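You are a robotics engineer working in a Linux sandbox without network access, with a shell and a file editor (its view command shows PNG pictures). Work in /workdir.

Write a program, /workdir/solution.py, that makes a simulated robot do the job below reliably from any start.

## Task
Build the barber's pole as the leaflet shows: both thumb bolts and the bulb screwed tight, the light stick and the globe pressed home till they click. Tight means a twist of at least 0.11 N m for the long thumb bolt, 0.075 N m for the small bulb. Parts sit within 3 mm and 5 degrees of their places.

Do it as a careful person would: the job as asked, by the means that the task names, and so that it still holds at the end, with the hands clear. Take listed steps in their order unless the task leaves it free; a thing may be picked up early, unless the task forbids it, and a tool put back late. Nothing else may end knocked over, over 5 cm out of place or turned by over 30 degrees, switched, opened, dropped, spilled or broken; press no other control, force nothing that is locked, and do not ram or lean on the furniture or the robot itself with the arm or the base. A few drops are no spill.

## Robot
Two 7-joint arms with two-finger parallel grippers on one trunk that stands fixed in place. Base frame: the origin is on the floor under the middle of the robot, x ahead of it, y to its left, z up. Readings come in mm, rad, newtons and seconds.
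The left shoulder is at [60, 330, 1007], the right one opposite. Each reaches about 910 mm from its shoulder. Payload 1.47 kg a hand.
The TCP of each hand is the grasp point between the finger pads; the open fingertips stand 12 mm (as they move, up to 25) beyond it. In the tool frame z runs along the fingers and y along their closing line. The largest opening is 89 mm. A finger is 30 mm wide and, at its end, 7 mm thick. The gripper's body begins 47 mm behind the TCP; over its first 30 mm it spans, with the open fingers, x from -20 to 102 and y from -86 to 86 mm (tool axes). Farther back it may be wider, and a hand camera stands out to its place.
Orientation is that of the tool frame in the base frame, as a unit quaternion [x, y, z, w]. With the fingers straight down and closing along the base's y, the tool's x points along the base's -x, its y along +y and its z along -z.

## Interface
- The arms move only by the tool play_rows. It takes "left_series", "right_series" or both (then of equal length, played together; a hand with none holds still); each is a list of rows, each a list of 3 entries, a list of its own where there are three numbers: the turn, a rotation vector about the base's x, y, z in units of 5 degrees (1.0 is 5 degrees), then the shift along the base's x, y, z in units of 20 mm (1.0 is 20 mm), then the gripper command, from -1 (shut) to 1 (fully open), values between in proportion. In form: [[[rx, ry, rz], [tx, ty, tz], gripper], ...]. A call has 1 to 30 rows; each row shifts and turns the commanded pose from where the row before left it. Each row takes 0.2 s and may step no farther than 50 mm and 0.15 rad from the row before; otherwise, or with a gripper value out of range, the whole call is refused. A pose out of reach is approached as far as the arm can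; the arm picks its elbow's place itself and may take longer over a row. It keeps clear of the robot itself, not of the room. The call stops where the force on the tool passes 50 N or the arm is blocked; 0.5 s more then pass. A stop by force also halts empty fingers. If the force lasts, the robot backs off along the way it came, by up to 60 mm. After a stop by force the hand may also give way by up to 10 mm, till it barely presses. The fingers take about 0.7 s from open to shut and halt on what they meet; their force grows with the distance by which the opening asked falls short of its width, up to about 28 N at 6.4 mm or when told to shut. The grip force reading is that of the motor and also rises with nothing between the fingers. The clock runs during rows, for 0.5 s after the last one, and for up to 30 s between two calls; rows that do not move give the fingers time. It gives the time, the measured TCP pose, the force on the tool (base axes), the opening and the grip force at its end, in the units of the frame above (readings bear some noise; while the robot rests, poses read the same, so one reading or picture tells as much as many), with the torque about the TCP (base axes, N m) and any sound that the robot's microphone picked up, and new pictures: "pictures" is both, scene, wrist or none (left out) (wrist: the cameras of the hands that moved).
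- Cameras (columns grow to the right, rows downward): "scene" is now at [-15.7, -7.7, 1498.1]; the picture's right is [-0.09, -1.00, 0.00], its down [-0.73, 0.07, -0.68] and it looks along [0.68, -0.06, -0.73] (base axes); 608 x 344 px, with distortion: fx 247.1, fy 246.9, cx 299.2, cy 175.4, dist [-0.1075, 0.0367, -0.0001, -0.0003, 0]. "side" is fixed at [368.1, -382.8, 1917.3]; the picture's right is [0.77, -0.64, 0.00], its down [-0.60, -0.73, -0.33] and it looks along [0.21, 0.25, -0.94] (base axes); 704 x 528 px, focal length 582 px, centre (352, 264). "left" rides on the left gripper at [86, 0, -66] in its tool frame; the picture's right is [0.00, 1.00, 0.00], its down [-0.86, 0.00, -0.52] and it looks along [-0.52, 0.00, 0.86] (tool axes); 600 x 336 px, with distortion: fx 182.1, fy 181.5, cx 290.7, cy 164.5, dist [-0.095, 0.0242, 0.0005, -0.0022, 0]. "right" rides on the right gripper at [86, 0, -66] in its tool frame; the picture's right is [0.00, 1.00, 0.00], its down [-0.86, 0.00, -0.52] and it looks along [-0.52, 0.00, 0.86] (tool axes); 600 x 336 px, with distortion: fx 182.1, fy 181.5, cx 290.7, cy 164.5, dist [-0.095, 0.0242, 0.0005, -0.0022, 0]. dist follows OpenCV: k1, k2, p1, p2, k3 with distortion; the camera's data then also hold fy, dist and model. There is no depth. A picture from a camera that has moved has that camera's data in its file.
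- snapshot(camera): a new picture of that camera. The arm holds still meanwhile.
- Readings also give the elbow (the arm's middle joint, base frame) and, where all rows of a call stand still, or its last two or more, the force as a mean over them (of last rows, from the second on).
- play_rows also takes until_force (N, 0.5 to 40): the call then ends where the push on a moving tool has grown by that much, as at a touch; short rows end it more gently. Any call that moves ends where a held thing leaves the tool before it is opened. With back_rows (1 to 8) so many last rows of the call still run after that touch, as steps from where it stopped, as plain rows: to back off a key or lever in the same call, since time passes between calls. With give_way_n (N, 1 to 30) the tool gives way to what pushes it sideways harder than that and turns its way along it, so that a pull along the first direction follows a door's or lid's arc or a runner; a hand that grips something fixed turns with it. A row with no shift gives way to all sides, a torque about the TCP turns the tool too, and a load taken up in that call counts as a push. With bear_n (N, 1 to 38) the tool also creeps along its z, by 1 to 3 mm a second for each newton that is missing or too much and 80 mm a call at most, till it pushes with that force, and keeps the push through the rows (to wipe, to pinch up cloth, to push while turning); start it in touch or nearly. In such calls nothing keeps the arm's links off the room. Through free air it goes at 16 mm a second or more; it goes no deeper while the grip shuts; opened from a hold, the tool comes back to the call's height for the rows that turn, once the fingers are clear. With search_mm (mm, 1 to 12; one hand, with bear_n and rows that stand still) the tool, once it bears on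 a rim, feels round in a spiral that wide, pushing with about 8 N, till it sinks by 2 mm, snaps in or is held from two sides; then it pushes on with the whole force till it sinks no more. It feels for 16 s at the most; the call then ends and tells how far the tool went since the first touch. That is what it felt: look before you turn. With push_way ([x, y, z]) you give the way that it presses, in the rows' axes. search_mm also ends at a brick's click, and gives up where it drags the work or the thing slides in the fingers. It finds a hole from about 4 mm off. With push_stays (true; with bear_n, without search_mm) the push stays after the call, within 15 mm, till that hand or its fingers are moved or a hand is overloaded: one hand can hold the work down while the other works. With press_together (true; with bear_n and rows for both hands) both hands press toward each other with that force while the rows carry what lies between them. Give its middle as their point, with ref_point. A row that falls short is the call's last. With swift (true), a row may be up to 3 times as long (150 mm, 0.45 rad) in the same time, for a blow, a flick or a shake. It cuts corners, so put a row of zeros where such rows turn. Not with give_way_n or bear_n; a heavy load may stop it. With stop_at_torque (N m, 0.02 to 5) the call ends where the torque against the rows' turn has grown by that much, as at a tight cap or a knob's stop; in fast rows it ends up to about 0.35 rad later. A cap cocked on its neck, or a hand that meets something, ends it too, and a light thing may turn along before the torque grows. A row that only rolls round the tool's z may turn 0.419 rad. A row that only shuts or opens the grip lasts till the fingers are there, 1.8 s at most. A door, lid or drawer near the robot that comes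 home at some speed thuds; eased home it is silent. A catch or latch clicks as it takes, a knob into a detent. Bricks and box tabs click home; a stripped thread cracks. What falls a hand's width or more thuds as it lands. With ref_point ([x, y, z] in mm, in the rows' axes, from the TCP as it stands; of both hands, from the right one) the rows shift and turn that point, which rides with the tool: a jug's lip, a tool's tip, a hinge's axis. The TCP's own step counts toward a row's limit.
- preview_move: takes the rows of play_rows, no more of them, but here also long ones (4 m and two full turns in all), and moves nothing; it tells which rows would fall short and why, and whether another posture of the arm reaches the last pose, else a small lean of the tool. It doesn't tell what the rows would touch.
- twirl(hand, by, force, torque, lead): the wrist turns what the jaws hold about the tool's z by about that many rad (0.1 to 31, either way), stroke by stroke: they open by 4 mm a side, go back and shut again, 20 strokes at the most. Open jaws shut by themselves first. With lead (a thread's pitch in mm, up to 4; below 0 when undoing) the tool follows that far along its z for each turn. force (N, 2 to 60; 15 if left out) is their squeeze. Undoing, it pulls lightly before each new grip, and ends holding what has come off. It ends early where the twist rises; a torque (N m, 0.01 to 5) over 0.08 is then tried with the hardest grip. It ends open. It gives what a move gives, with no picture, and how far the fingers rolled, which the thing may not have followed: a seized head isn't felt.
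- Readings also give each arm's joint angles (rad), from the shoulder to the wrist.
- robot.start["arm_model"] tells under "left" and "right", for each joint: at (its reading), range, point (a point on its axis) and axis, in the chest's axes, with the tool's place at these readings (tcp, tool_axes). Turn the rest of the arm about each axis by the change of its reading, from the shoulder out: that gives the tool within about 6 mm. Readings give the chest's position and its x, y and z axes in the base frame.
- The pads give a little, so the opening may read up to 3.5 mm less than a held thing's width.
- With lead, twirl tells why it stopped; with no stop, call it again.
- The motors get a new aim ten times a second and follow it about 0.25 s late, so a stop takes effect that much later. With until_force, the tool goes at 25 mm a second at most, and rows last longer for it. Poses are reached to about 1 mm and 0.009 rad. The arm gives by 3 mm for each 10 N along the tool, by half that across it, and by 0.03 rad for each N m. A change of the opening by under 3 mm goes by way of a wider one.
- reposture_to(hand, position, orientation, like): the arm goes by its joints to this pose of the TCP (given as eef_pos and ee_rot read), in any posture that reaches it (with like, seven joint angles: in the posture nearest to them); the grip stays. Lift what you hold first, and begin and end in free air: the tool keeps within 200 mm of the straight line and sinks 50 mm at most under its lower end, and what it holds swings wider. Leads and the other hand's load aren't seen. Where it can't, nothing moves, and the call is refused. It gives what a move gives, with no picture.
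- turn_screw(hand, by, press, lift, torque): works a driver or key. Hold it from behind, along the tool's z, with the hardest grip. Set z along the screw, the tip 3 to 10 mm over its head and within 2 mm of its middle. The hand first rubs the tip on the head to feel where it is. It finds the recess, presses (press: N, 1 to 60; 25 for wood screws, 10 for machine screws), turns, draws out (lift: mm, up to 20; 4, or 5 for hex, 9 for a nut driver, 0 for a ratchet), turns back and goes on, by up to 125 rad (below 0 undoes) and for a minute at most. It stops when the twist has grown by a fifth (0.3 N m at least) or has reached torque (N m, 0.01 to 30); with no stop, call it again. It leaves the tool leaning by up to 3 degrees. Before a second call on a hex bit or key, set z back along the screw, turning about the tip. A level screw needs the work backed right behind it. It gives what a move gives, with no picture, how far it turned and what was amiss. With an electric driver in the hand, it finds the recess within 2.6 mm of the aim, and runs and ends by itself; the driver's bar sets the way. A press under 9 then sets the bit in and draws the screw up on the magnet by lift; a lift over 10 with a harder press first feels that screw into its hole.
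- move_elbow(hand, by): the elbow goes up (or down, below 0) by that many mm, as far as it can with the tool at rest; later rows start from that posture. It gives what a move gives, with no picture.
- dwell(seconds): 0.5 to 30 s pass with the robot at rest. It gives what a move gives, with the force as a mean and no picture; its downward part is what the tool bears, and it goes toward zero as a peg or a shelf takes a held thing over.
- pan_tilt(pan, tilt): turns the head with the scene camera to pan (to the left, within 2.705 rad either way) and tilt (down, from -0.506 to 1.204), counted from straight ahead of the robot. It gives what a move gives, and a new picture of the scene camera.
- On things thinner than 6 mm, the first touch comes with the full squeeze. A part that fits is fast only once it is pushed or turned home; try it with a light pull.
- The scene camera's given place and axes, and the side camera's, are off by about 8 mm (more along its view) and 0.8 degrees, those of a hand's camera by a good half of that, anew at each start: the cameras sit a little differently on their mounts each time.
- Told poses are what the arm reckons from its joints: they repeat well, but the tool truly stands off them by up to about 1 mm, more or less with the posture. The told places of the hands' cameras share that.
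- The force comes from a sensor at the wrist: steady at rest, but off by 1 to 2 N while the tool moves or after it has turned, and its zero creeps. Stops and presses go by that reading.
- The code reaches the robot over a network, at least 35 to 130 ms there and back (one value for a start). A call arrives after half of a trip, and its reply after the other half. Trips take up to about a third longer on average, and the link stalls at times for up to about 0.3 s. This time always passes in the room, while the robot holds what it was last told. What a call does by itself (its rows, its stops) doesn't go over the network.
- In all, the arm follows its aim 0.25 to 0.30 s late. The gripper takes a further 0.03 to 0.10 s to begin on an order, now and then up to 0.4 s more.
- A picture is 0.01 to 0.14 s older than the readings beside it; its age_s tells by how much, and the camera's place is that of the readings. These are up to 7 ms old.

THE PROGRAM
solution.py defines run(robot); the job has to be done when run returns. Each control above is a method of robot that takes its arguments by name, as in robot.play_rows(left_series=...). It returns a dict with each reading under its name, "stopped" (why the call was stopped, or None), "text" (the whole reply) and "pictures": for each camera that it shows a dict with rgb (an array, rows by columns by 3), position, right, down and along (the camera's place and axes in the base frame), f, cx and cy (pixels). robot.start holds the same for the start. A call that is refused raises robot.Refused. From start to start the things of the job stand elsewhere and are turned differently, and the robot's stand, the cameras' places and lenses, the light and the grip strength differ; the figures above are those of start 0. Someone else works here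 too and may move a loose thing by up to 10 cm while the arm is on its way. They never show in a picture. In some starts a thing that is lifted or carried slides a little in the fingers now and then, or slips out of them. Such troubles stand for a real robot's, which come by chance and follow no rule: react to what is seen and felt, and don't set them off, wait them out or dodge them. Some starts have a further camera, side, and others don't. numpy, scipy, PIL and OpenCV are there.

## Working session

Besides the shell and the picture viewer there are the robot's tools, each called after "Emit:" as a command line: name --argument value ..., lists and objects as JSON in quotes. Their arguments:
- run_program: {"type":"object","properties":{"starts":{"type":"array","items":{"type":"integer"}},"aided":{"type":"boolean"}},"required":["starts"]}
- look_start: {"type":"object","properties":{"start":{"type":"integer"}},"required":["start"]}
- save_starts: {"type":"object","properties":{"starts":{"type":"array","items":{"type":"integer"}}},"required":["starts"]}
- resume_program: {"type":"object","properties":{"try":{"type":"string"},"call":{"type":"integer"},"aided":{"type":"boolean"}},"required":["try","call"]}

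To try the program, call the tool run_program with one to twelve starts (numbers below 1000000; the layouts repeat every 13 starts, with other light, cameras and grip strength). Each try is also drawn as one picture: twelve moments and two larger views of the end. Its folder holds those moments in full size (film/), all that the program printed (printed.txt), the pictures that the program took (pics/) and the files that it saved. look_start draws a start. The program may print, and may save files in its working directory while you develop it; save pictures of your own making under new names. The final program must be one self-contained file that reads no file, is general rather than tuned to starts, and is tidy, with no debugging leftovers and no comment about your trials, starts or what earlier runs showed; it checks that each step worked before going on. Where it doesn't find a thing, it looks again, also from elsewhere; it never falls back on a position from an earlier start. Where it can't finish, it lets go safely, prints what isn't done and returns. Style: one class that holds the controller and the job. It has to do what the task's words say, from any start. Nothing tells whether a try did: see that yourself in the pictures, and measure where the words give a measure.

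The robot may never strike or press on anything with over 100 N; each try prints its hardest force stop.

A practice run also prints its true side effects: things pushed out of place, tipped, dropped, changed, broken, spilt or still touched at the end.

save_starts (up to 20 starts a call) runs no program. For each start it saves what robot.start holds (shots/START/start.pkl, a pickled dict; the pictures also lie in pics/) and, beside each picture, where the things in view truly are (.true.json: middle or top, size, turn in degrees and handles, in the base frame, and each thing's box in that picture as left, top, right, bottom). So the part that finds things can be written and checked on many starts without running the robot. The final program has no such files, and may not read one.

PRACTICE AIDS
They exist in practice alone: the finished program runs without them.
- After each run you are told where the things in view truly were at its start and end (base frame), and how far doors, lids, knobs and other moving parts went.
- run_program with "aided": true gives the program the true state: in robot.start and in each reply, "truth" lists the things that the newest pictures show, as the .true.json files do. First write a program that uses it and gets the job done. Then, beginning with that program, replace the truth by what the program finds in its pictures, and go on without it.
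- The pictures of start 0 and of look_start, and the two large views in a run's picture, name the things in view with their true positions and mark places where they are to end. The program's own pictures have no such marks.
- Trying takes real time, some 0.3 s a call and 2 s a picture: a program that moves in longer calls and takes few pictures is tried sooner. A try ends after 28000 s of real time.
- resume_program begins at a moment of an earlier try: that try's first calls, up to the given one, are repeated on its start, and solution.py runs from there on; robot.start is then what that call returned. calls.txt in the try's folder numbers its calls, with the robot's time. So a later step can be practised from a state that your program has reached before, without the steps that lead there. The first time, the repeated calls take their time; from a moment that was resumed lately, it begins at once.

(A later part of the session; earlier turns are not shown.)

```bash
cd /workdir && cat m/50_job.py | head -420
```

```text
    def examine(self, name, pose):
        """Look closely where a part may be. Gives its pose and score."""
        middle = height_of(name) / 2 * np.eye(6)[2]
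        shape, pose = shape_of(name, z=-middle[2]), shifted(pose, middle)
        hand = self.nearest_hand(pose[0])
        over = np.r_[pose[0][:2], max(self.table + 240, self.headroom(pose[0], pose[0]) + 150)]
        back = np.clip((self.distance(hand, pose[0]) - 430) / 2, -60, 70)
        views = [view for x, y in ((0, -90), (back, 0), (0, 90))
                 for view in self.look_from(over - turn(UP, self.bearing(hand, over)) @ (min(x, back), y, 0), hand)]
        turns = 0 if upright(pose) and name not in TURNED else 200 / max(height_of(name), 50)
        grids = [flat_steps(pose[1], size * grid(x=(4, 1), y=(4, 1), c=(2 * turns, turns / 2 or 1))) for size in (1, 0.2)]
        resting = self.search(views, shape, pose, *grids)
        if not upright(pose):
            grids = [size * steps for size in (1, 0.4, 0.15)
                     for steps in (grid(x=(24, 2), y=(4, 1), b=(24, 2)), grid(y=(3, 1), z=(10, 1), a=(5, 1)))]
            propped = self.search(views, shape, resting[0], *grids, inertia=0.0005)
            resting = propped if propped[1] > resting[1] + 0.06 else resting
        self.note('examine', name, resting[1], shifted(resting[0], -middle))
        return shifted(resting[0], -middle), resting[1]

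    def whereabouts(self, name, height, ahead):
        """Where a missing part may be: wherever the table looks changed."""
        chart = self.survey(height, ahead)
        score, rack = self.scan(chart, 'rack', self.standing('rack', heading(self.things['rack'][1][:, 0])))[0]
        if score > 0.3 and norm(rack[0] - self.things['rack'][0]) > 5:
            self.map_rack(rack)
            if name in RACKED:
                yield self.things.pop(name)
        found = self.scan(chart, name, self.standing(name, 0) + self.lying(name), self.first_chart)
        yield from (pose for score, pose in found[:4] if score > 0.08)

    def relocate(self, name, last):
        """Find a part that was moved or has fallen; last is where it may still be, if anywhere."""
        self.things.pop(name, None)
        best = self.examine(name, last) if last else (None, 0)
        for height, ahead in ((360, 0), (420, 50), (340, -40)):
            guesses = self.whereabouts(name, height, ahead)
            while best[1] < 0.38 and (guess := next(guesses, None)):
                best = max(best, self.examine(name, guess), key=lambda found: found[1])
            if best[1] > 0.26:
                self.things[name] = best[0]
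                return
        raise RuntimeError(f'the {name} is not to be seen')

    # ---------------------------------------------------------------- choosing a grasp

    @staticmethod
    def grasp(name, yaw, lean, depth):
        """The tool's pose in the part's own axes, with the part's axis this far from the fingertips."""
        step, axes = STEPS[name], tool_axes(yaw, lean)
        overhang = depth * abs(axes[2, 2]) + 15 * abs(axes[2, 0]) + 1
        return max(step.hold, step.low + overhang) * UP - (fingertip(step.width) - depth) * axes[:, 2], axes

    def seat(self, name, height=None):
        """The part's pose on the pole, or over that with its foot at this height on the base."""
        x, y, z = STEPS[name].seat
        return self.by_base(x, y, height or z), self.things['base'][1]

    @staticmethod
    def lookout(name, over):
        """From the tool's pose over the mouth: a pose further back, from which the camera sees the mouth."""
        way = over[1][:, 2] * (1, 1, 0)
        return moved(over, 22 * UP - (45 + STEPS[name].opening / 4) * way / norm(way))

    def hangs_free(self, name, grasp):
        """Whether the part keeps clear of the pole between the lookout and the mouth."""
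        mouth = self.seat(name, STEPS[name].mouth)
        over, pole = chain(mouth, grasp), np.array(posts(self.pole(), self.things['base']))
        way = np.linspace(mouth[0], mouth[0] + self.lookout(name, over)[0] - over[0], 8)
        tall = pole[pole[:, 2] > mouth[0][2] + 15]
        return (norm(way[:, None, :2] - tall[:, :2]) - tall[:, 3]).min(initial=99) > shape_of(name)[0][5] + 7

    def rate(self, name, hand, obstacles, gap, part, grasp, *more):
        """What it costs to bring the hand to a part in this pose, or None where there is no room for it."""
        pose = chain(part, grasp)
        askew = abs(wrap(heading(pose[1][:, 2]) - self.bearing(hand, pose[0]))) * norm(pose[1][:2, 2])
        room = min(self.clearance(each, gap, obstacles) for each in (pose, *more)) if askew < 50 else 0
        if room < 0.5:
            return None
        lifted = raised(pose, self.cruise_height()) if upright(part) else moved(pose, 90 * UP)
        cost = (askew / 20) ** 2 + np.interp(room, (0, 3, 14), (13, 4, 0)) + max(0, 270 - self.wrist_room(hand, pose)) / 10
        return SimpleNamespace(cost=cost, reached=cache(lambda: self.reaches(hand, pose, lifted, *more)))

    def options(self, name, part, hand, lean, spot, obstacles):
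        """All ways to take the part from this pose, with this hand and lean, to a spot on the table or to its seat."""
        step = STEPS[name]
        yaws = [180 * (lean < 0)] if name == 'plate' else range(0, 360, 10)
        resting = yaws if upright(part) else [180 * (lean < 0)]
        for depth in [17] if upright(part) else [17, 13, 10, 7, 5, 3, 0]:
            grasps = {yaw: self.grasp(name, yaw, lean, depth) for yaw in yaws}
            takes = {yaw: self.rate(name, hand, obstacles, step.opening, part, grasps[yaw]) for yaw in resting}
            if any(takes.values()):
                break
        else:
            return []
        if spot:
            puts = {yaw: self.rate(name, hand, obstacles, step.width + 4, spot, grasps[yaw]) for yaw in resting}
        else:
            spot, mouth = self.seat(name, step.seat[2] + step.fall), self.seat(name, step.mouth)
            puts = {yaw: self.rate(name, hand, obstacles, step.width + 4, spot, grasp, self.lookout(name, chain(mouth, grasp)))
                    for yaw, grasp in grasps.items() if self.hangs_free(name, grasp)}
        far = max(self.distance(hand, part[0]), self.distance(hand, spot[0]))
        cost = abs(lean - step.lean) / 8 + (far + self.distance(hand, part[0])) / 200 + 30 / (depth + 2)
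        return [SimpleNamespace(cost=cost + takes[take].cost + puts[put].cost, hand=hand, part=part, spot=None,
                                take=grasps[take], put=grasps[put], ends=(takes[take], puts[put]))
                for take, put in product(takes, puts)
                if takes[take] and puts[put] and (name != 'crown' or (take - put) % 180 == 0)]

    def best_way(self, name, part, spot=None):
        """The best way to bring a part from this pose to a spot on the table or to its seat, if there is one."""
        parts, obstacles = [part], self.obstacles(but=name)
        if upright(part):
            leans = range(-20, 70, 5) if spot else (60, 65) if name in FROM_THE_SIDE else range(10, 70, 5)
        else:
            leans = [*range(-90, -40, 5), *range(45, 95, 5)] if spot else range(60 if name in FROM_THE_SIDE else 30, 95, 5)
            if kind_of(name) in REVERSIBLE:
                parts.append(chain(part, (height_of(name) * UP, turn(X, 180))))
        hands = [hand for hand in HANDS if self.mount[hand].any()]
        options = [option for choice in product(parts, hands, leans) for option in self.options(name, *choice, spot, obstacles)]
        options.sort(key=lambda option: option.cost)
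        return next((option for option in options if all(end.reached() for end in option.ends)), None)

    def free_spots(self, name):
        """Poses on the open table for a part that stands or lies as it does now, the most open first."""
        tilt, height = (0, 0) if upright(self.things[name]) else FALLEN[kind_of(name)]
        axes, others = self.things['base'][1] @ turn(Y, tilt), self.obstacles(but=name)

        def room(spot):
            own = np.array(posts(shape_of(name), spot))[:, None]
            return (norm(own[..., :2] - others[:, :2]) - own[..., 3] - others[:, 3]).min()

        spots = [(self.by_base(x, y, height), axes) for x in (-140, -70, 0) for y in range(-280, 281, 70)]
        return sorted((spot for spot in spots if room(spot) > 25), key=room, reverse=True)

    def plan(self, name):
        """The best way to fit a part; where there is none, to set it down where it can be taken better."""
        plan, least = self.best_way(name, self.things[name]), np.inf
        for spot in [] if plan else self.free_spots(name)[:12]:
            onward = self.best_way(name, spot)
            there = onward and self.best_way(name, self.things[name], spot)
            if there and there.cost + onward.cost < least:
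                plan, plan.spot, least = there, spot, there.cost + onward.cost
        if not plan:
            raise RuntimeError(f'there is no way to take the {name}')
        self.things[name] = plan.part
        return plan

    # ---------------------------------------------------------------- taking a part

    def sight(self, view, name, reach, freedom=(1, 1, 0, 0, 0, 1)):
        """Measure a part where it stands, within reach of where it is thought to be. Gives its pose and score."""
        freedom = np.multiply(freedom, (1, 1, 1, 0, 0, name == 'crown'))
        rack = shape_of('rack', *np.negative(RACKED[name])) if name in RACKED and upright(self.things[name]) else ()
        grids = (grid(x=(reach, 1), y=(reach, 1), c=(3, 3)), grid(x=(0.5, 0.5), y=(0.5, 0.5), c=(3, 1)))
        return self.measure(view, name, self.things[name], [steps * freedom for steps in grids], freedom * (1, 1, 2, 0, 0, 3), rack)

    def confirm(self, name, reach):
        """See that a part still stands where it is thought to be, and note its exact place."""
        pose, score = self.sight(self.look(), name, reach)
        self.note('sight', name, score, pose)
        if score < 0.25:
            raise LookupError(f'the {name} is not where it was')
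        self.things[name] = pose

    def take(self, name, plan):
        step, standing = STEPS[name], upright(self.things[name])

        def grasp(above=0):
            return moved(chain(self.things[name], plan.take), above * UP)

        self.travel(plan.hand, grasp(55))
        self.grip(max(step.opening, 60 * standing))
        self.approach(grasp(55))
        if standing:
            self.confirm(name, 12)
        self.grip(step.opening)
        self.move(grasp(30), until_force=4)
        if not self.move(grasp(), pace=4, until_force=4):
            self.shift(0.7 * UP)
        if standing:
            self.confirm(name, 6)
        if norm(grasp()[0] - self.tool()[0]) > 5:
            raise LookupError(f'the {name} is not between the fingers')
        self.grip(0)
        if abs(self.gap() + 1.5 - step.width) > 4.5:
            if self.gap() < 3:
                del self.things[name]
            self.grip(step.opening)
            raise LookupError(f'the fingers did not close on the {name}')
        view = self.look()
        place, axes = relative(view.tool, shifted(self.things[name], step.hold * np.eye(6)[2]))
        if name != 'globe':
            axes = turn(np.cross(Y, axes[:, 2]), np.degrees(axes[1, 2])) @ axes
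        self.things[name] = chain(view.tool, (place * (1, 0, 1) - step.hold * axes[:, 2], axes))
        pose = self.things[name] = self.sight(view, name, 2, self.freedom(name) * (1, 1, 0, 0, 0, 1))[0]
        seeming = self.sight(view, name, 0, self.freedom(name) * (1, 1, 1, 0, 0, 0))[0]
        self.note('hold', name, 0, seeming)
        self.held = SimpleNamespace(name=name, pose=relative(self.tool(), self.things.pop(name)), stand=pose,
                                    taken_at=self.tool(), skew=(seeming[0] - pose[0]) @ self.tool()[1])
        off_middle = np.clip(self.held.pose[0][1], -1.5, 1.5) / 2
        self.mount[self.hand][0] -= off_middle
        self.held.pose = moved(self.held.pose, -off_middle * Y)

    @staticmethod
    def freedom(name):
        """The steps of a held part that the camera can tell; it sees the plate only edge on."""
        return np.array([1, name != 'plate', name != 'plate', 0, 0, name == 'crown'])

    def check_hold(self, view):
        """Measure how the part sits in the fingers. The skew is how far off that was while its place was known."""
        name, skew = self.held.name, self.tool()[1] @ self.held.skew
        pose = moved(self.load(), skew)
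        level = turn(UP, 90 - heading(self.tool()[1][:, 1])) @ pose[1]
        steps = (grid(x=(5, 0.5), y=(0.5, 0.5), z=(16, 1)) - (0, 0, 10, 0, 0, 0)) * self.freedom(name)
        pose, score = self.measure(view, name, pose, [flat_steps(level, steps)], self.freedom(name) * (1, 1, 2, 0, 0, 2))
        self.note('hold', name, score, pose)
        self.held.pose = relative(self.tool(), moved(pose, -skew))

    # ---------------------------------------------------------------- fitting a part

    def sight_pole(self, view, behind=()):
        """Measure where the pole stands now."""
        pose, score = self.search([view], self.pole(), self.things['base'], grid(x=(9, 1), y=(9, 1)),
                                  grid(x=(1, 0.5), y=(1, 0.5), c=(6, 1.5)), behind=behind)
        self.note('pole', 'base', score, pose, self.pole(), behind)
        self.things['base'] = self.refine([view], self.pole(), pose, (1, 1, 0, 0, 0, 1), behind)

    def aim(self, name):
        """The tool's pose that holds the part's foot just at its mouth, from a picture of both."""
        step = STEPS[name]
        view = self.look()
        self.check_hold(view)
        behind = shape_of(name, *relative(self.things['base'], self.load())[0])[:2]
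        self.sight_pole(view, behind)
        reach = 50 if name == 'crown' else 5
        mouth = [solid for solid in self.pole()
                 if abs(solid[4] - step.mouth) < 11 and norm(np.subtract(solid[1:3], step.seat[:2])) < reach]
        frame = self.refine([view], mouth, self.things['base'], (0.6, 0.6, 0, 0, 0, name == 'crown'), self.pole() + behind)
        self.note('mouth', 'base', 0, frame, mouth, self.pole() + behind)
        target = chain(frame, (np.r_[step.seat[:2], step.mouth], np.eye(3)))
        axes = self.load()[1]
        swing = np.degrees(np.cross(axes[:, 2], UP))
        if name in TURNED:
            swing[2] = wrap(heading(target[1][:, 0]) - heading(axes[:, 0]), 180)
        axes = turn(swing, 1) @ self.tool()[1]
        return target[0] - axes @ self.held.pose[0], axes

    def low_way(self, goal, bow):
        """Stations (x, y, z, yaw) that take the held part just over what is in the way, this far beside the straight line."""
        (place, axes), name = self.tool(), self.held.name
        share, radius = np.linspace(0, 1, 40), radius_of(name)
        yaws = share * (wrap(self.bearing(self.hand, goal[0]) - self.bearing(self.hand, place))
                        + self.wrist_roll(self.hand, goal) - self.wrist_roll(self.hand, self.tool()))
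        aside = bow * turn(UP, heading(goal[0] - place)) @ Y
        places = np.linspace(place, goal[0], 40) + np.outer(np.interp(share, (0, 0.2, 0.8, 1), (0, 1, 1, 0)), aside)
        balls = np.vstack([gripper_balls(STEPS[name].width), np.r_[self.held.pose[0] + radius * axes[2], radius]])
        obstacles = self.obstacles()
        floors = np.array([self.floor((spot, turn(UP, yaw) @ axes), balls, obstacles) for spot, yaw in zip(places, yaws)])
        floors[-1] = max(floors[-1], goal[0][2])
        places[:, 2] = (floors - 2 * (norm(places[:, None, :2] - places[:, :2]) - 10).clip(0)).max(1)
        return np.vstack([np.r_[place, 0], np.c_[places, yaws]])

    def risk(self, way):
        """What a way risks should the part slip: the longer, the higher and the nearer to the table's edge, the more."""
        near_edge = (60 - TABLE_BEFORE_BASE - self.in_base_axes(way[:, :2])[:, 0]).clip(0)
        reach = norm(way[:, :2] - self.arms[self.hand].shoulder[:2])
        awkward = abs(reach - reach.clip(min(*reach[[0, -1]], 520), max(*reach[[0, -1]], 700)))
        return norm(np.diff(way[:, :3], axis=0)) @ (40 + (way[:, 2] - way[0, 2]).clip(0) + 3 * near_edge + 3 * awkward)[1:]

    def carry(self, goal):
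        """Bring the held part to this pose of the tool: low and gently, unless it has to be turned upright."""
        if upright(self.load()):
            way = min((self.low_way(goal, bow) for bow in range(-120, 121, 40)), key=self.risk)
            length = np.r_[0, norm(np.diff(way, axis=0) * (1, 1, 1, 2)).cumsum()]
            marks = np.linspace(0, length[-1], int(length[-1] / 12) + 2)
            rows = [self.row(step[:3], step[3] * UP) for step in np.diff([np.interp(marks, length, axis) for axis in way.T]).T]
            if not all(self.play(rows[first:first + 30]) for first in range(0, len(rows), 30)):
                raise LookupError('the way is not free')
        else:
            high = self.headroom(self.tool()[0], goal[0]) + norm(self.held.pose[0]) + 80
            self.shift(60 * UP, pace=12)
            self.move(self.aloft(self.tool(), high))
            self.hover(goal, high)
        self.approach(goal)

    def foot_height(self):
        return self.load()[0][2] - self.things['base'][0][2]

    def lower(self, depth, force=3, **options):
        """Lower the held part till it touches. Gives how far it went."""
        before = self.foot_height()
        while self.shift(-min(depth - (before - self.foot_height()), 110) * UP, pace=4, until_force=force, **options):
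            if before - self.foot_height() > depth - 2:
                break
        return before - self.foot_height()

    def clicked(self):
        return 'snap' in self.sounds or 'click' in self.sounds

    def feel_in(self, name, over):
        """Bring the part down from over its mouth; where it catches, try a little to each side."""
        step = STEPS[name]
        home = step.seat[2] + step.fall
        beyond = 0 if step.fall else 6
        self.move(moved(over, 20 * UP), until_force=5)
        for height in (14, 9, 4):
            if not self.shift((over[0] + height * UP - self.tool()[0]) * (0.5, 0.5, 1), until_force=3):
                break
        else:
            self.lower(self.foot_height() - home + beyond)
        for _ in range(5):
            if step.fall and home + step.slack < self.foot_height() < step.mouth - 5:
                self.lower(self.foot_height() - home, 4, give_way_n=1)
            place, caught = self.tool()[0], self.foot_height()
            if self.clicked() or caught < home + step.slack:
                return True
            nearly, walls = caught < home + 5, []
            spots = [(1.1, angle) for angle in (0, 180, 60, 240, 120, 300)]
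            for radius, angle in spots + [(2.2, angle) for angle in range(0, 360, 36) if not nearly] + [(0, 0)]:
                aside = radius * turn(UP, heading(over[1][:, 2]) + angle) @ X
                self.shift(2.5 * UP)
                self.shift((place + aside - self.tool()[0]) * (1, 1, 0))
                walls.append(-aside @ self.now[f'{self.hand}_force'])
                self.lower(self.foot_height() - home + beyond)
                if self.clicked() or self.foot_height() < caught - 2:
                    break
            else:
                self.note('walls', name, np.mean(walls), self.load())
                return nearly or (np.mean(walls) > 2 and not step.fall)
        return False

    def press_home(self):
        """Press harder and harder till the part clicks."""
        for force in (6, 10, 15, 20, 26):
            if not self.clicked():
                self.shift(-12 * UP, pace=1, until_force=force)
        return self.clicked()

    def let_go(self):
        name, self.held = self.held.name, None
        self.grip(STEPS[name].width + 4)
        self.shift(45 * UP, pace=8)

    def inspect(self, name):
        """See from the side that a part has come to rest on its seat."""
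        seat = self.seat(name)[0]
        eye = np.r_[seat[:2], max(self.table + 290, seat[2] + height_of(name) + 130)]
        leans = (50, 35) if self.distance(self.hand, seat) > 600 else (25,)
        views = (view for rise, yaw, lean in product((0, 50), (0, -35, 35), leans) for view in self.look_from(
            eye + turn(UP, self.bearing(self.hand, seat) + yaw) @ (-2.6 * lean, 0, rise), self.hand, yaw, lean=lean))
        view = next(views, None) or self.look()
        self.sight_pole(view, shape_of(name, *STEPS[name].seat))
        behind = displaced(self.pole(), *np.negative(STEPS[name].seat))
        grids = [grid(y=(2, 0.5), z=(20, 0.5)) + (0, 0, 18, 0, 0, 0)]
        pose, score = self.measure(view, name, self.seat(name), grids, (0.3, 0.3, 2, 0.3, 0.3, 0), behind)
        self.note('seat', name, score, pose, None, behind)
        return pose, score > 0.3 and pose[0][2] - self.seat(name)[0][2] < 4.5

    def put(self, name, plan):
        """Bring the held part to its seat and let it go."""
        self.carry(self.lookout(name, chain(self.seat(name, STEPS[name].mouth), plan.put)))
        for _ in range(3):
            over = self.aim(name)
            if self.feel_in(name, over) and (name not in CLICKING or self.press_home()):
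                return self.let_go()
            self.rise(over[0][2] + 22, pace=8)
            self.approach(self.lookout(name, over))
        raise LookupError(f'the {name} does not go into its place')

    def set_down(self, pose=None):
        """Set what is held down with the tool in this pose, or else where it came from."""
        if self.held:
            with suppress(LookupError):
                self.carry(moved(pose or self.held.taken_at, 90 * UP))
                self.lower(90)
                self.things[self.held.name] = self.load()
                self.let_go()

    def fit(self, name):
        """Take one part to its place on the pole, also where it gets moved or dropped on the way."""
        for _ in range(8):
            plan, self.sounds = self.plan(name), ''
            try:
                self.take(name, plan)
                if plan.spot:
                    self.set_down(chain(plan.spot, plan.put))
                else:
                    self.put(name, plan)
            except LookupError as trouble:
                print(trouble)
                self.set_down()
            if self.held:
                break
            last = self.things.get(name)
            if norm((self.tool()[0] - self.seat(name)[0])[:2]) < 35:
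                last, seated = self.inspect(name)
                if seated and (name not in CLICKING or self.clicked()):
                    self.things.pop(name, None)
                    self.fitted[name] = STEPS[name].seat
                    return
            self.relocate(name, last)
        raise RuntimeError(f'the {name} could not be fitted')

    # ---------------------------------------------------------------- screwing

    def roll(self, degrees, gap):
        """Set the fingers, then turn about the tool's own axis; clockwise from above is positive."""
        self.jaws[self.hand] = gap
        count = int(abs(degrees) // 23) + 1
        self.play([self.row()] + [self.row(swing=self.tool()[1][:, 2] * degrees / count)] * count)

    def twist(self, axis):
        """The torque against a clockwise turn about the upright line through axis."""
        lever = np.cross(self.tool()[0] - axis, self.now[f'{self.hand}_force']) / 1000
        return self.now[f'{self.hand}_torque'][2] + lever[2]

    def screw(self, name):
        """Spin the part down with a light grip that slips at the end, then tighten it with a hard one."""
        thread, width = THREADS[name], STEPS[name].width
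```

```bash
cd /workdir && sed -n 420,500p m/50_job.py; cat m/30_edges.py; cat dev.py
```

```text
        thread, width = THREADS[name], STEPS[name].width
        tips = self.fitted[name][2] + thread.tips
        hand = self.nearest_hand(self.seat(name)[0])

        def station(axis, lean):
            axes = tool_axes(self.bearing(hand, axis), lean)
            return axis + 6 * UP - (fingertip(width) - 6) * axes[:, 2], axes

        axis = self.seat(name, tips)[0]
        lean = next((lean for lean in range(20) if self.reaches(hand, moved(station(axis, lean), 12 * UP))), 20)
        above = moved(station(axis, 30), 55 * UP)
        self.travel(hand, above)
        self.grip(width + 26)
        self.move(above)
        view = self.look()
        self.sight_pole(view)
        head = shape_of(name, *self.fitted[name])[1:]
        frame, score = self.search([view], head, self.things['base'], grid(x=(3, 0.5), y=(3, 0.5)))
        self.note('head', 'base', score, frame, head)
        axis = chain(frame, (np.r_[self.fitted[name][:2], tips], UP))[0]
        self.grip(width + 10)
        self.move(moved(station(axis, lean), 20 * UP))
        self.move(station(axis, lean), pace=8)
        for degrees in (-90, -47):
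            self.jaws[hand] = width - 2.5
            self.play([self.row()] * 4, give_way_n=1)
            self.roll(degrees, width + 8)
        strokes = int(thread.turns * 360 / 274) + 1
        for _ in range(5):
            for stroke in range(strokes):
                self.roll(274, width - 3)
                self.roll(-274 if stroke < strokes - 1 else -155, width + 8)
            slack = self.twist(axis)
            self.grip(0)
            turned = 0
            while turned < 24 and self.twist(axis) - slack < 1.45 * thread.tight:
                self.shift((0, 0, 0), -2 * UP)
                turned += 2
            if self.twist(axis) - slack > 1.2 * thread.tight:
                break
            self.roll(-119 - turned, width + 8)
            strokes = 1
        else:
            self.grip(width + 8)
            raise RuntimeError(f'the {name} does not come tight')
        self.grip(width + 8)
        self.shift(20 * UP, pace=8)
        self.move(above)
        self.fitted[name] = np.subtract(self.fitted[name], thread.sink * UP)
        self.tightened.append(name)

    # ---------------------------------------------------------------- the job

    def build(self):
        self.find_everything()
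        for name in STEPS:
            self.fit(name)
            if name in THREADS and name != 'bolt 1':
                for part in THREADS:
                    if part in self.fitted and part not in self.tightened:
                        self.screw(part)

    def run(self):
        try:
            self.build()
        except (RuntimeError, LookupError, self.robot.Refused) as trouble:
            steps = [f'fit the {name}' for name in STEPS if name not in self.fitted]
            steps += [f'tighten the {name}' for name in THREADS if name not in self.tightened]
            print(f'Stopped: {trouble}. Not done:', ', '.join(steps))
            self.set_down()
            if self.held:
                self.lower(300)
                self.let_go()
        self.park()

    def note(self, *a): pass


def run(robot):
    PoleBuilder(robot).run()

    # ---------------------------------------------------------------- measuring in a picture

    def prepare(self, hand, picture, tool, gap):
        """A picture with its camera, its edges and a mask of what the gripper leaves free."""
        rgb = picture['rgb'].astype(np.float32)
        image = cv2.GaussianBlur(rgb, (0, 0), 0.7) / float(np.percentile(rgb[:220], 70))
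        told = (np.array(picture['position'], float), np.array([picture[k] for k in ('right', 'down', 'along')], float).T)
        view = SimpleNamespace(hand=hand, image=image, grain=grain(image, 3), lens=picture, told=told, tool=tool, gap=gap)
        free = np.zeros(image.shape[:2], np.float32)
        free[3:int(0.86 * len(free)), 3:-3] = 1
        inner, tip = gap / 2, fingertip(gap)
        sections = [(inner, inner + 7, tip, 15), (inner, inner + 13, tip - 36, 15),
                    (inner, inner + 36, tip - 58, 19), (12, 60, -78, 19)]
        for side, k in product((-1, 1), range(3)):
            corners = [(x, side * y, z) for near, far, z, half in sections[k:k + 2]
                       for y in (near, far) for x in (-half, half)]
            pixels = self.project(view, tool[0] + np.array(corners) @ tool[1].T)
            cv2.fillConvexPoly(free, cv2.convexHull(pixels.round().astype(np.int32)), 0)
        view.free = cv2.erode(free, np.ones((7, 7) if self.mount[hand].any() else (25, 25)))
        return view

    def camera(self, view):
        return shifted(view.told, self.mount[view.hand])

    def project(self, view, points):
        eye, axes = self.camera(view)
        local = (points - eye) @ axes
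        x, y = np.clip(np.moveaxis(local[..., :2] / np.maximum(local[..., 2:], 1), -1, 0), -5, 5)
        k1, k2, p1, p2, k3 = view.lens['dist']
        r2 = x * x + y * y
        radial = 1 + r2 * (k1 + r2 * (k2 + r2 * k3))
        u = view.lens['f'] * (x * radial + 2 * p1 * x * y + p2 * (r2 + 2 * x * x)) + view.lens['cx']
        v = view.lens['fy'] * (y * radial + 2 * p2 * x * y + p1 * (r2 + 2 * y * y)) + view.lens['cy']
        return np.stack([u, v], -1)

    def visible(self, view, shape, pose, behind=()):
        """The part of a shape's outline that is in the picture, and what share of the outline that is."""
        place, axes = pose
        points, ways = outline(shape, (self.camera(view)[0] - place) @ axes, behind)
        if not len(points):
            return points, ways, 0.0
        spots = place + points @ axes.T
        y = np.abs((spots - view.tool[0]) @ view.tool[1][:, 1])
        between_fingers = (y < view.gap / 2 + 4) & (norm((spots - view.tool[0])[:, :2]) < 36)
        seen = between_fingers | (sample(view.free, self.project(view, spots)[None])[0] > 0.9)
        return points[seen], ways[seen], seen.mean()

    def trace(self, view, points, ways):
        """Pixels of edge points, and the picture's unit normals across the edges."""
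        pixels = self.project(view, points)
        along = self.project(view, points + 0.5 * ways) - pixels
        return pixels, along[..., ::-1] * (1, -1) / (norm(along)[..., None] + 1e-9)

    def search(self, views, shape, pose, *grids, behind=(), inertia=0.004):
        """Try one grid of steps after the other. Gives the best pose and how well its edges match (1 at best)."""
        for steps in grids:
            place, axes = pose
            turns = (axes @ Rotation.from_rotvec(steps[:, 3:], degrees=True).as_matrix()).transpose(0, 2, 1)
            scores, weight = np.zeros(len(steps)), 0.05
            for view in views:
                points, ways, share = self.visible(view, shape, pose, behind)
                if share:
                    spots = (place + steps[:, :3] @ axes.T)[:, None] + points @ turns
                    pixels, normals = self.trace(view, spots, ways @ turns)
                    scores += share * (sample(view.grain, pixels) * doubled(normals)).sum(2).mean(1)
                    weight += share
            best = (scores / weight - inertia * norm(steps * (1, 1, 1, 3, 3, 0))).argmax()
            pose = shifted(pose, steps[best])
        return pose, scores[best] / weight

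    def edge_marks(self, view, shape, pose, behind=()):
        """For each point of the outline: the nearest edge in the picture, its normal and a weight."""
        points, ways, share = self.visible(view, shape, pose, behind)
        if not share:
            return points, np.zeros((0, 2)), np.zeros((0, 2)), np.zeros(0)
        pixels, normals = self.trace(view, pose[0] + points @ pose[1].T, ways @ pose[1].T)
        across = np.arange(-2.5, 2.6, 0.125)
        path = pixels[:, None] + across[:, None] * normals[:, None]
        slope = norm(sum(side / 2 * sample(view.image, path + side * normals[:, None], cv2.INTER_CUBIC) for side in (-1, 1)))
        slope = cv2.GaussianBlur(slope, (13, 1), 2.5)
        crest = np.zeros(slope.shape, bool)
        crest[:, 2:-2] = (slope[:, 2:-2] >= slope[:, 1:-3]) & (slope[:, 2:-2] >= slope[:, 3:-1])
        best = (crest * slope * np.exp(-0.5 * across ** 2)).argmax(1)
        strength = (crest * slope)[np.arange(len(best)), best]
        return points, pixels + across[best, None] * normals, normals, strength ** 2 / (strength ** 2 + 0.025 ** 2)

    def misses(self, view, marks, pose):
        """Weighted pixel errors of edge marks, with far ones damped."""
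        points, pixels, normals, weights = marks
        miss = ((self.project(view, pose[0] + points @ pose[1].T) - pixels) * normals).sum(1)
        return weights * np.sign(miss) * np.sqrt(np.log1p((miss / 0.5) ** 2))

    def refine(self, views, shape, pose, doubt, behind=()):
        """Fit the pose to the edges; doubt gives its six uncertainties."""
        def errors(step, marks):
            return np.concatenate([step] + [self.misses(v, m, shifted(pose, step * doubt)) for v, m in zip(views, marks)])

        step = np.zeros(6)
        for _ in range(3):
            marks = [self.edge_marks(view, shape, shifted(pose, step * doubt), behind) for view in views]
            step = least_squares(errors, step, args=(marks,), max_nfev=8).x
        return shifted(pose, step * doubt)

    def measure(self, view, name, pose, grids, doubt, behind=()):
        """A part's pose and score after a search and a fit; turns are about its top, which is seen best."""
        top = height_of(name) * np.eye(6)[2]
        shape, behind = shape_of(name, z=-top[2]), displaced(behind, 0, 0, -top[2])
        pose, score = self.search([view], shape, shifted(pose, top), *grids, behind=behind)
        return shifted(self.refine([view], shape, pose, doubt, behind), -top), score

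    def fit_mount(self, hand, views, base, height_doubt):
        """Find how the hand's camera really sits, and where the base is, from several views of the base."""
        shape, doubt = SHAPES['base'], np.array([4, 4, 6, 0.5, 0.5, 0.5])
        marks = []
        for view in views:
            pose, _ = self.search([view], shape, base, grid(x=(18, 1.5), y=(18, 1.5), z=(12, 6)),
                                  grid(x=(2, 1), y=(2, 1), z=(6, 3), c=(4, 2)))
            marks.append(self.edge_marks(view, shape, self.refine([view], shape, pose, (3, 3, 3, 1, 1, 2))))

        def posed(values):
            return shifted(base, np.r_[values[6:9] * (1, 1, height_doubt / 10), 0, 0, values[9]])

        def errors(values):
            self.mount[hand] = values[:6] * doubt
            return np.concatenate([values[:6], values[8:9]] + [self.misses(v, m, posed(values)) for v, m in zip(views, marks)])

        values = least_squares(errors, np.zeros(10)).x
        errors(values)
        marks = [self.edge_marks(view, shape, posed(values)) for view in views]
        values = least_squares(errors, values).x
        errors(values)
        return posed(values)


import pickle,time,traceback
np.set_printoptions(precision=1,suppress=True,linewidth=200)
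NAMES={'base':'pole base','ring':'drive ring','stick':'light stick','drum':'striped drum','bush':'top bush','tube':'clear tube','collar':'brass collar','pillar':'hollow pillar','crown':'pole crown','bolt':'long thumb bolt','bulb':'small bulb','globe':'white globe','plate':'name plate'}
LIMIT=1300; WATCH=False; DROPS=False
class Dev(PoleBuilder):
    def __init__(s,robot):
        s.f=open('log.txt','w'); s.rec=[]; s.n=0; s.notes=[]; s.truth=[]; s.last={}; s.states={}; s.cur=''; s.pecks={}; s.shelf=(999,0)
        super().__init__(robot)
    def log(s,*a): print(f"[{s.n} {s.now['t']:.0f}]",*a,file=s.f,flush=True)
    def tr(s,name,p):
        T=[t for t in s.truth if t['name']==NAMES.get(name.split()[0])]
        if not T: return ''
        t=min(T,key=lambda t:norm(np.array(t['centre'][:2])-p[:2]))
        return f"T{np.r_[t['centre'][:2],t['foot_top_z'][0]]-p} y{t['yaw']+90:.0f} t{t['tilt']}" if t['tilt']<20 else f"C{t['centre']} y{t['yaw']:.0f} t{t['tilt']}"
    def watch(s,o):
        if 'truth' not in o: return
        s.truth=o['truth']
        for t in s.truth:
            if t['name'] in('hollow pillar','long thumb bolt') or t['name'] not in NAMES.values(): continue
            c=np.array(t['centre']); l=s.last.get(t['name']); s.last[t['name']]=c
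            if l is not None and norm(c-l)>2.5 and not (s.held and NAMES[s.held.name.split()[0]]==t['name']): s.log('  MOVED',t['name'],l,c,'tilt',t['tilt'],'tcp',s.tool()[0])
    def call(s,control,**k):
        s.n+=1; held=s.held
        if s.n>LIMIT: raise SystemError('limit')
        try: super().call(control,**k)
        except s.robot.Refused as e: s.log('REFUSED',control,e); raise
        finally:
            o=s.now; h=s.hand; s.watch(o)
            if 'base' in s.things:
                e=relative(s.things['base'],(np.array(o['right_elbow']),np.eye(3)))[0]; s.shelf=min(s.shelf,(int(norm(np.maximum(e-(-527,-466,390),0))),s.n))
            if o.get('heard'): s.log('  HEARD',o['heard'])
            if 'until_force' in k: s.pecks[s.cur]=s.pecks.get(s.cur,0)+1
            s.log('   .',h[0],control[:4],{a:b for a,b in k.items() if a in('until_force','give_way_n')} or '',s.tool()[0],'F',np.array(o[h+'_force']),'Tz',o[h+'_torque'][2],'gap',s.gap(),o[h+'_finger_force'],'j3',o[h+'_joint angles'][2],f"foot {relative(s.things['base'],s.load())[0]} {s.tr(s.held.name,s.load()[0])}" if s.held else '',('STOP' if 'until_force' in k else 'HARD '+o['stopped'][:150]) if o['stopped'] else '')
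    def look(s):
        s.n+=1; o=s.robot.snapshot(camera=s.hand); s.watch(o); p=o['pictures'][s.hand]
        if WATCH:
            if not s.rec: s.robot.pan_tilt(pan=-2.1,tilt=0.7)
            q=s.robot.snapshot(camera='scene'); g=cv2.blur(q['pictures']['scene']['rgb'][185:290,225:420].astype('f4'),(5,5)); g/=g.mean(); s.g0=getattr(s,'g0',g); s.log('WATCH',round(float(abs(g-s.g0).mean()),2))
        s.rec.append(dict(label=f'{s.n} {s.cur}',hand=s.hand,pose=s.tool(),gap=s.gap(),pic=p,truth=s.truth,mount=s.mount[s.hand].copy(),notes=[]))
        return s.prepare(s.hand,p,s.tool(),s.gap())
    def note(s,tag,name,score,pose,shape=None,behind=()):
        s.log(tag,name,f'dz {pose[0][2]-s.seat(name)[0][2]:.1f}' if tag=='seat' else '',f'{score:.2f}',pose[0],'tilt',np.degrees(pose[1][:2,2]),f'yaw {heading(pose[1][:,0]):.1f}',s.tr(name,pose[0]))
        if tag=='examine': s.log('    mid',pose[0]+height_of(name)/2*pose[1][:,2],f'az {heading(pose[1][:,2]):.0f} tilt {np.degrees(np.arccos(min(1,pose[1][2,2]))):.1f}')
        s.rec[-1]['notes'].append((tag,name,score,pose,shape or shape_of(name),behind))
    def scan(s,chart,name,*a):
        t=time.time(); R=super().scan(chart,name,*a); r=R[0]; s.log('scan',name,f'{r[0]:.2f}',r[1][0],r[1][1][:,2],f'yaw {heading(r[1][1][:,0]):.0f}',s.tr(name,r[1][0]),f'2nd {R[1][0]:.2f} {time.time()-t:.1f}s'); return R
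    def fit_mount(s,h,V,*a):
        r=super().fit_mount(h,V,*a); s.log('mount',h,len(V),s.mount[h],r[0],f'{heading(r[1][:,0]):.1f}'); return r
    def save(s,key):
        s.states[key]=(s.n,pickle.dumps({k:getattr(s,k) for k in('mount','jaws','hand','table','things','clutter','fitted','tightened')}))
    def plan(s,name):
        s.cur=name; s.save(name); t=time.time(); r=super().plan(name); s.log('PLAN',name,r.hand,f'lean {np.degrees(np.arccos(-r.put[1][2,2])):.0f}',f"take {heading((s.things[name][1]@r.take[1])[:,2]):.0f} put {heading(r.put[1][:,2]):.0f} {time.time()-t:.1f}s",r.spot and r.spot[0]); return r
    def carry(s,goal):
        n=s.held.name; s.rng=getattr(s,'rng',None) or np.random.default_rng(int(abs(s.mount['right'][0])*1e4)); s.dr=getattr(s,'dr',[])
        if DROPS and n not in s.dr and s.rng.random()<DROPS: s.dr.append(n); s.fuse=int(s.rng.uniform(4,30))
        s.top=0; super().carry(goal); s.fuse=0
    fuse=0
    def play(s,rows,**k):
        if s.fuse:
            n=s.held.name; f=min(s.fuse,len(rows)-1); s.fuse=0; s.jaws[s.hand]=STEPS[n].width+3; s.things[n]=s.held.stand; s.held=None
            super().play(rows[:f]+[[a,b,s.row()[2]] for a,b,c in rows[f:f+3]]); s.log('DROP',n,f); raise LookupError('d '+n)
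        return super().play(rows,**k)
    def screw(s,name):
        s.cur='screw '+name; s.save(s.cur); s.log('SCREW',name); super().screw(name)
def run(robot):
    b=Dev(robot)
    try: b.run(); print('end',{k:v for k,v in b.pecks.items() if v>12})
    except Exception as e: traceback.print_exc(file=b.f); print('FAILED',b.cur,repr(e)[:150])
    b.log('shelf',b.shelf); b.f.close(); pickle.dump(b.rec,open('rec.pkl','wb')); pickle.dump(b.states,open('states.pkl','wb'))
```

```bash
cd /workdir && cat m/40_survey.py; cat ll.sh lg.sh st.py nv.py; cat off.py
```

```text
    # ---------------------------------------------------------------- finding things on the table

    @staticmethod
    def chart(views, corners):
        """A map of the table that takes in these corners, to be filled from these views."""
        spans = zip(np.min(corners, 0)[:2], np.max(corners, 0)[:2])
        knots = np.dstack(np.meshgrid(*(np.arange(*span, 4 * CELL) for span in spans)))
        return SimpleNamespace(views=views, corners=corners, layers={}, knots=knots, cells=cv2.resize(knots, None, fx=4, fy=4))

    def flatten(self, chart, view, z):
        """A view as if all of it lay at height z, and how much each cell of that counts."""
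        points = np.dstack([chart.knots, np.full(chart.knots.shape[:2], z)])
        sight = self.camera(view)[0] - points
        pixels, steep = (cv2.resize(np.float32(table), None, fx=4, fy=4)
                         for table in (self.project(view, points), (sight[..., 2] / norm(sight)).clip(0) ** 4))
        return sample(view.image, pixels), sample(view.free, pixels) * steep

    def layer(self, chart, z):
        """The edges on which the views agree at height z."""
        if z not in chart.layers:
            total, weight = 0.0, 0.15
            for view in chart.views:
                image, counts = self.flatten(chart, view, z)
                total, weight = total + grain(image) * counts[..., None], weight + counts[..., None]
            chart.layers[z] = np.float32(total / weight)
        return chart.layers[z]

    def tint(self, views, name, pose):
        """How well the colour at this pose suits the thing, from 0 to 1."""
        if name not in TINTS:
            return 1.0
        radius, height, *hue, brightness = TINTS[name]
        circle = np.array([turn(UP, angle) @ X for angle in range(0, 360, 20)])
        spots = pose[0] + (radius * circle + height * UP) @ pose[1].T
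        around = pose[0] + (1.7 * max(solid[5] for solid in SHAPES[name]) + 15) * circle
        colours = []
        for view in views:
            inner, outer = self.project(view, np.array([[spots], [around]]))
            if sample(view.free, inner).min() > 0.9:
                colours.append(np.log(sample(view.image, inner)[0].mean(0) + 0.03)
                               - np.log(np.percentile(sample(view.image, outer)[0], 60, axis=0) + 0.03))
        if not colours:
            return 0.0
        red, green, blue = np.median([colour - colour[1] * np.array([1, 0, 1]) for colour in colours], axis=0)
        off = norm((red, blue) - np.outer(np.linspace(0.6, 1.7, 12), hue)).min() / (0.05 + 0.3 * norm(hue))
        return float(np.exp(-0.5 * (off ** 2 + (max(0, abs(green - brightness) - 0.3) / 0.5) ** 2)))

    def scan(self, chart, name, stances, before=None):
        """Scores and poses of a thing on a chart, best first; what an earlier chart shows too doesn't count."""
        shape = shape_of(name)
        if name == 'rack':
            shape += [solid for part, spot in RACKED.items() if part not in self.fitted for solid in shape_of(part, *spot)]
        best = np.zeros(chart.cells.shape[:2], np.float32)
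        which = np.zeros(best.shape, int)
        for number, (height, axes) in enumerate(stances):
            points, ways = (part @ axes.T for part in outline(shape, 5000 * axes[2], pitch=0.0005))
            points, ways = points[abs(ways[:, 2]) < 0.5], ways[abs(ways[:, 2]) < 0.5]
            spots = (points[:, :2] / CELL).round().astype(int)
            reach = np.abs(spots).max()
            levels = self.table + 5 * ((points[:, 2] + height) / 5).round()
            score = 0.0
            for z in np.unique(levels):
                kernel = np.zeros((2 * reach + 1, 2 * reach + 1, 2), np.float32)
                np.add.at(kernel, tuple(spots[levels == z, ::-1].T + reach), -doubled(ways[levels == z]) / len(points))
                layer = self.layer(chart, z) - (self.layer(before, z) if before else 0)
                score += sum(cv2.filter2D(layer[..., k], -1, kernel[..., k], borderType=cv2.BORDER_CONSTANT) for k in (0, 1))
            which[score > best] = number
            best = np.maximum(best, score)
        for x, y, top, radius in self.obstacles(but=name):
            if not before or top > self.table + 20:
                best[norm(chart.cells - (x, y)) < radius + (-5 if before else 5)] = 0
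        if before:
            best[self.in_base_axes(chart.cells)[..., 0] < -TABLE_BEFORE_BASE] = 0
        found = []
        for _ in range(8):
            cell = np.unravel_index(best.argmax(), best.shape)
            height, axes = stances[which[cell]]
            place = np.r_[chart.cells[cell], self.table + height]
            views = self.nearest_views(chart, place)
            steps = flat_steps(axes, grid(x=(3, 1.5), y=(3, 1.5), c=(3 * (len(stances) > 1), 1)))
            pose, score = self.search(views, shape, (place, axes), steps)
            if before:
                score -= max(0, self.search(self.nearest_views(before, place), shape, pose, grid())[1])
            found.append((score * (self.tint(views, name, pose) if upright(pose) else 1), pose))
            best[norm(chart.cells - place[:2]) < 25] = 0
        return sorted(found, key=lambda item: -item[0])

    @staticmethod
    def nearest_views(chart, place):
        return sorted(chart.views, key=lambda view: norm(view.told[0] - place))[:6]

    @staticmethod
    def standing(name, yaw):
        """The stances (height of the foot, axes) of an upright thing whose back is roughly toward yaw."""
        yaws = np.arange(-90, 90, 5) if name in ('base', 'rack', 'crown') else [0]
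        return [(0.0, turn(UP, yaw + more)) for more in yaws]

    @staticmethod
    def lying(name):
        """The stances of a fallen part."""
        if kind_of(name) not in FALLEN:
            return []
        tilt, height = FALLEN[kind_of(name)]
        yaws = range(0, 180 if kind_of(name) in REVERSIBLE else 360, 3 if height_of(name) > 100 else 8)
        return [(height, turn(UP, yaw) @ turn(Y, tilt)) for yaw in yaws]

    def find_clutter(self, chart):
        """Other coloured things on the table, such as another job's board, count as tall obstacles."""
        total, weight = 0.0, 0.05
        for view in chart.views:
            image, counts = self.flatten(chart, view, self.table + 10)
            warmth = np.log((image[..., 0] + 0.05) / (image[..., 2] + 0.05))
            if (counts > 0.3).any():
                total, weight = total + counts * (warmth - np.median(warmth[counts > 0.3]) > 0.2), weight + counts
        warm = np.float32(total / weight > 0.3)
        warm[self.in_base_axes(chart.cells)[..., 0] > 90] = 0
        for x, y, _, radius in self.obstacles():
            warm[norm(chart.cells - (x, y)) < radius + 30] = 0
        warm = cv2.dilate(cv2.blur(warm, (41, 41)), np.ones((9, 9))) > 0.55
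        self.clutter = [(x, y, self.table + 170, 20) for x, y in chart.cells[::8, ::8][warm[::8, ::8]]]

    def in_base_axes(self, spots):
        place, axes = self.things['base']
        return (spots - place[:2]) @ axes[:2, :2]

    def by_base(self, *offset):
        place, axes = self.things['base']
        return place + axes @ offset

    def find_base(self):
        for rise, yaw in ((0, 0), (80, -35), (80, 35)):
            found = []
            for self.hand in HANDS:
                ahead = self.arms[self.hand].shoulder + (450, 0, 80 + rise)
                self.rise(self.table + 215)
                self.shift((ahead - self.tool()[0]) * (0.7, 0.3, 0))
                self.rise(self.table + 320)
                self.grip(FULLY_OPEN)
                self.swing_to((ahead, tool_axes(yaw, 25)))
                chart = self.chart([self.look()], self.tool()[0] + [(-300, -500, 0), (450, 500, 0)])
                found.append(self.scan(chart, 'base', self.standing('base', 0))[0])
            score, pose = max(found, key=lambda item: item[0])
            if score > 0.21:
                self.things['base'] = pose
                views = self.look_from(pose[0] + (-80, 0, 370)) + self.look_from(pose[0] + (0, 0, 370))
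                chart = self.chart(views, [pose[0] - 120, pose[0] + 120])
                score, self.things['base'] = self.scan(chart, 'base', self.standing('base', 0))[0] if views else (0, pose)
                if score > 0.15:
                    return
        raise RuntimeError('the base is not to be seen')

    def survey(self, height=360, ahead=0):
        """A chart of the table around the base."""
        spots = [(0, -330), (-130, -280), (-10, -150), (-130, -80), (-130, 80), (-10, 150), (-130, 280), (0, 380)]
        eyes = [self.by_base(x + ahead, y, height) for x, y in spots]
        eyes.sort(key=lambda eye: self.nearest_hand(eye) != self.hand)
        views = [view for eye in eyes for view in self.look_from(eye)]
        corners = [self.by_base(x, y, 0) for x in (-230, 300) for y in (-560, 660)]
        return self.chart(views, self.first_chart.corners if self.first_chart else corners)

    def map_rack(self, pose):
        self.things['rack'] = pose
        for name in RACKED.keys() - self.fitted.keys():
            self.things[name] = chain(pose, (np.array(RACKED[name]), np.eye(3)))

    def find_everything(self):
        """Find the base, learn from it how the cameras sit, and map the parts."""
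        self.find_base()
        hands = [hand for hand in HANDS if self.distance(hand, self.things['base'][0]) < 820]
        views = {}
        for hand in sorted(hands, key=lambda hand: hand != self.hand):
            views[hand] = [view for roll in (-70, 0, 70)
                           for view in self.look_from(self.by_base(-20, 0, 320), hand, roll=roll, lean=22)]
            views[hand] += self.look_from(self.by_base(0, 0, 330), hand, lean=50)
            self.things['base'] = self.fit_mount(hand, views[hand], self.things['base'], 1.0)
        for height, ahead in ((360, 0), (420, 50), (340, -40)):
            chart = self.survey(height, ahead)
            self.first_chart = self.first_chart or chart
            for name in [name for name in TINTS if name not in self.things]:
                score, pose = self.scan(chart, name, self.standing(name, heading(self.things['base'][1][:, 0])))[0]
                if score > 0.28:
                    self.things[name] = pose
                if name == 'rack':
                    self.find_clutter(chart)
            if len(self.things) == len(TINTS):
                break
        else:
            raise RuntimeError('not to be seen: ' + ', '.join(name for name in TINTS if name not in self.things))
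        self.map_rack(self.things['rack'])
        for hand in sorted(hands, key=lambda hand: hand != self.hand):
            for yaw, lean in ((-45, 31), (45, 31), (0, 31), (0, 55)):
                views[hand] += (self.look_from(self.by_base(0, 0, 210), hand, yaw, lean=lean)
                                or self.look_from(self.by_base(0, 0, 260), hand, yaw, lean=lean))
            self.things['base'] = self.fit_mount(hand, views[hand], self.things['base'], 5.0)
        self.table = self.things['base'][0][2]
#!/bin/bash
# ll.sh RUN START from to : compact log lines
awk -v a=$3 -v b=$4 '{n=substr($1,2)+0} n>=a&&n<=b' runs/$1*_start$2/log.txt | sed -E "s/ +/ /g; s/\[ /[/g; s/ \]/]/g; s/ j3 [-0-9.]+//; s/ Tz [-0-9.]+//; s/'until_force': /u/; s/'give_way_n': /g/; s/^\[([0-9]+) [0-9]+\]/\1/; s/ \. ([lr]) play/ \1/; s/\.([] ])/\1/g; s/ y-?[0-9]+ t/ t/; s/STOP the tool touched.*/STOP/" | cut -c1-${5:-150}
#!/bin/bash
# lg.sh RUN : main lines
grep -v '   \. ' runs/$1*/log.txt | cut -c1-170
import glob,re,sys,collections
# stats of a tag in the logs: st.py RUN
D=collections.defaultdict(lambda:collections.defaultdict(list))
for f in sorted(glob.glob(f'runs/{sys.argv[1]}*/log.txt')):
    for l in open(f):
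        m=re.search(r'\] seat (\w+)( \d)? dz (\S+) (\S+)',l)
        if m: D[m[1]]['dz'].append(float(m[3])); D[m[1]]['seat'].append(float(m[4]))
        m=re.search(r'\] (sight|scan|pole|head) (\w+)( \d)? +(\d\.\d\d)',l)
        if m: D[m[2]][m[1]].append(float(m[4]))
for n,d in D.items():
    print(n,' '.join(f"{k} {sorted(v)[0]:g},{sorted(v)[min(1,len(v)-1)]:g}..{sorted(v)[len(v)//2]:g}..{sorted(v)[-1]:g}" for k,v in d.items()))
from off import *
# nv.py RUN regex [size]
im=[]; n=int(sys.argv[3]) if len(sys.argv)>3 else 300
for d,rec in load(sys.argv[1]):
    for r in rec:
        for tag,name,score,pose,shape,behind in r['notes']:
            t=f"{d.split('start')[1]}:{r['label']} {tag} {score:.2f}"
            if re.search(sys.argv[2],t):
                b=blank(); b.mount[r['hand']]=r['mount']; im.append(draw(b,mkview(b,r),shape,pose,n,behind,text=t))
sheet(im[:(1800//n)*(1500//n)],1800//n)
import glob,time,sys
from rv import *
exec(compile(''.join(open(f).read() for f in sorted(glob.glob('m/*.py'))),'main','exec'))
np.set_printoptions(precision=2,suppress=True,linewidth=200)
def blank():
    b=PoleBuilder.__new__(PoleBuilder); b.mount={h:np.zeros(6) for h in HANDS}; return b
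def mkview(b,r,margin=3):
    v=b.prepare(r['hand'],r['pic'],r['pose'],r['gap']); v.rgb=r['pic']['rgb'].astype('float32'); v.label=r['label']; v.tool=r['pose']; return v
def things(rec):
    T={}
    for r in rec[:9]:
        for t in r['truth']: T.setdefault((t['name'],round(t['centre'][0]/9),round(t['centre'][1]/9)),t)
    T=list(T.values())
    if not any(t['name']=='pole base' for t in T): T.append(dict(name='pole base',centre=[700,[t for t in T if t['name']=='pop screen'][0]['centre'][1]-536,769],yaw=-90,foot_top_z=[740,798]))
    return T
def tpose(t): return np.r_[t['centre'][:2],t['foot_top_z'][0]].astype(float),turn(UP,t['yaw']+90)
def draw(b,v,shape,pose,n=360,behind=(),rad=None,text=''):
    P,_,_=b.visible(v,shape,pose,behind); u=b.project(v,pose[0]+P@pose[1].T) if len(P) else np.array([[300.,168]]); c=(u.min(0)+u.max(0))/2; rad=rad or int(np.ptp(u,axis=0).max()/2+10)
    i=cv2.getRectSubPix(v.rgb[:,:,::-1].copy(),(2*rad,2*rad),tuple(map(float,c))); i=cv2.resize((255*(i.clip(0,255)/255.)**.75).astype('uint8'),(n,n),interpolation=cv2.INTER_CUBIC)
    for q in (u-c)*n/2/rad+(n-1)/2: cv2.circle(i,tuple((q*16).round().astype(int)),14,(0,255,0),-1,cv2.LINE_AA,4)
    cv2.putText(i,text,(3,12),0,.42,(0,255,255))
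    return i
def rims(items,shape,behind=()):
    """items: (b,view,pose)"""
    G={}
    for b,v,pose in items:
        P,U,N,W=b.edge_marks(v,shape,pose,behind)
        if not len(P): continue
        eye=(b.camera(v)[0]-pose[0])@pose[1]; f=lambda Q:b.project(v,pose[0]+Q@pose[1].T)
        for i,s in enumerate(shape):
            for j,(Q,T) in enumerate(solid_edges(s,eye,.01)):
                k=norm(P[:,None]-Q).min(1)<1e-6
                if not k.any(): continue
                out=(P[k]-(s[1],s[2],0))*(1,1,0)
                if s[0]=='box': out=out-np.outer(out@T[0],T[0])
                out/=norm(out)[:,None]; u=f(P[k])
                G.setdefault((i,min(j,2+bool(s[6])) if s[0]!='box' else j),[]).append(np.c_[((U[k]-u)*N[k]).sum(1),((f(P[k]+out)-u)*N[k]).sum(1),((f(P[k]+UP)-u)*N[k]).sum(1),W[k]])
    for (i,j),g in sorted(G.items()):
        g=np.vstack(g); x=np.zeros(2); r=0
        for _ in range(8):
            w=g[:,3]/np.sqrt(1+((g[:,0]-g[:,1:3]@x)/.6)**2); A=g[:,1:3]*w[:,None]; x=np.linalg.solve(A.T@A+np.eye(2)*.5,A.T@(g[:,0]*w))
            w1=g[:,3]**2/(1+((g[:,0]-g[:,1]*r)/.6)**2); r=(w1*g[:,0]*g[:,1]).sum()/(w1*g[:,1]**2).sum()
        print('  ',shape[i],j,'n',len(g),'dr,dz',x,'dr %.2f w %.2f mad %.2f'%(r,g[:,3].mean(),np.median(np.abs(g[:,0]-g[:,1:3]@x))))
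NAMES={'ring':'drive ring','stick':'light stick','drum':'striped drum','bush':'top bush','tube':'clear tube','collar':'brass collar','pillar':'hollow pillar','crown':'pole crown','bolt':'long thumb bolt','bulb':'small bulb','globe':'white globe','plate':'name plate'}
def data(pat='018'):
    M=pickle.load(open('mounts.pkl','rb'))
    for d,rec in load(pat):
        b=blank(); b.base={}
        for h in HANDS:
            if (d[-2:],h) in M: b.mount[h],b.base[h]=M[d[-2:],h]
        yield d[-2:],b,rec,things(rec)
BASE=SHAPES['base']
def rackpose(T):
    P=[t for t in T if t['name'] in('hollow pillar','long thumb bolt')]; A=tpose(P[0])[1]
    return np.r_[np.mean([t['centre'][:2] for t in P],0),740]-33*A[:,0],A
```

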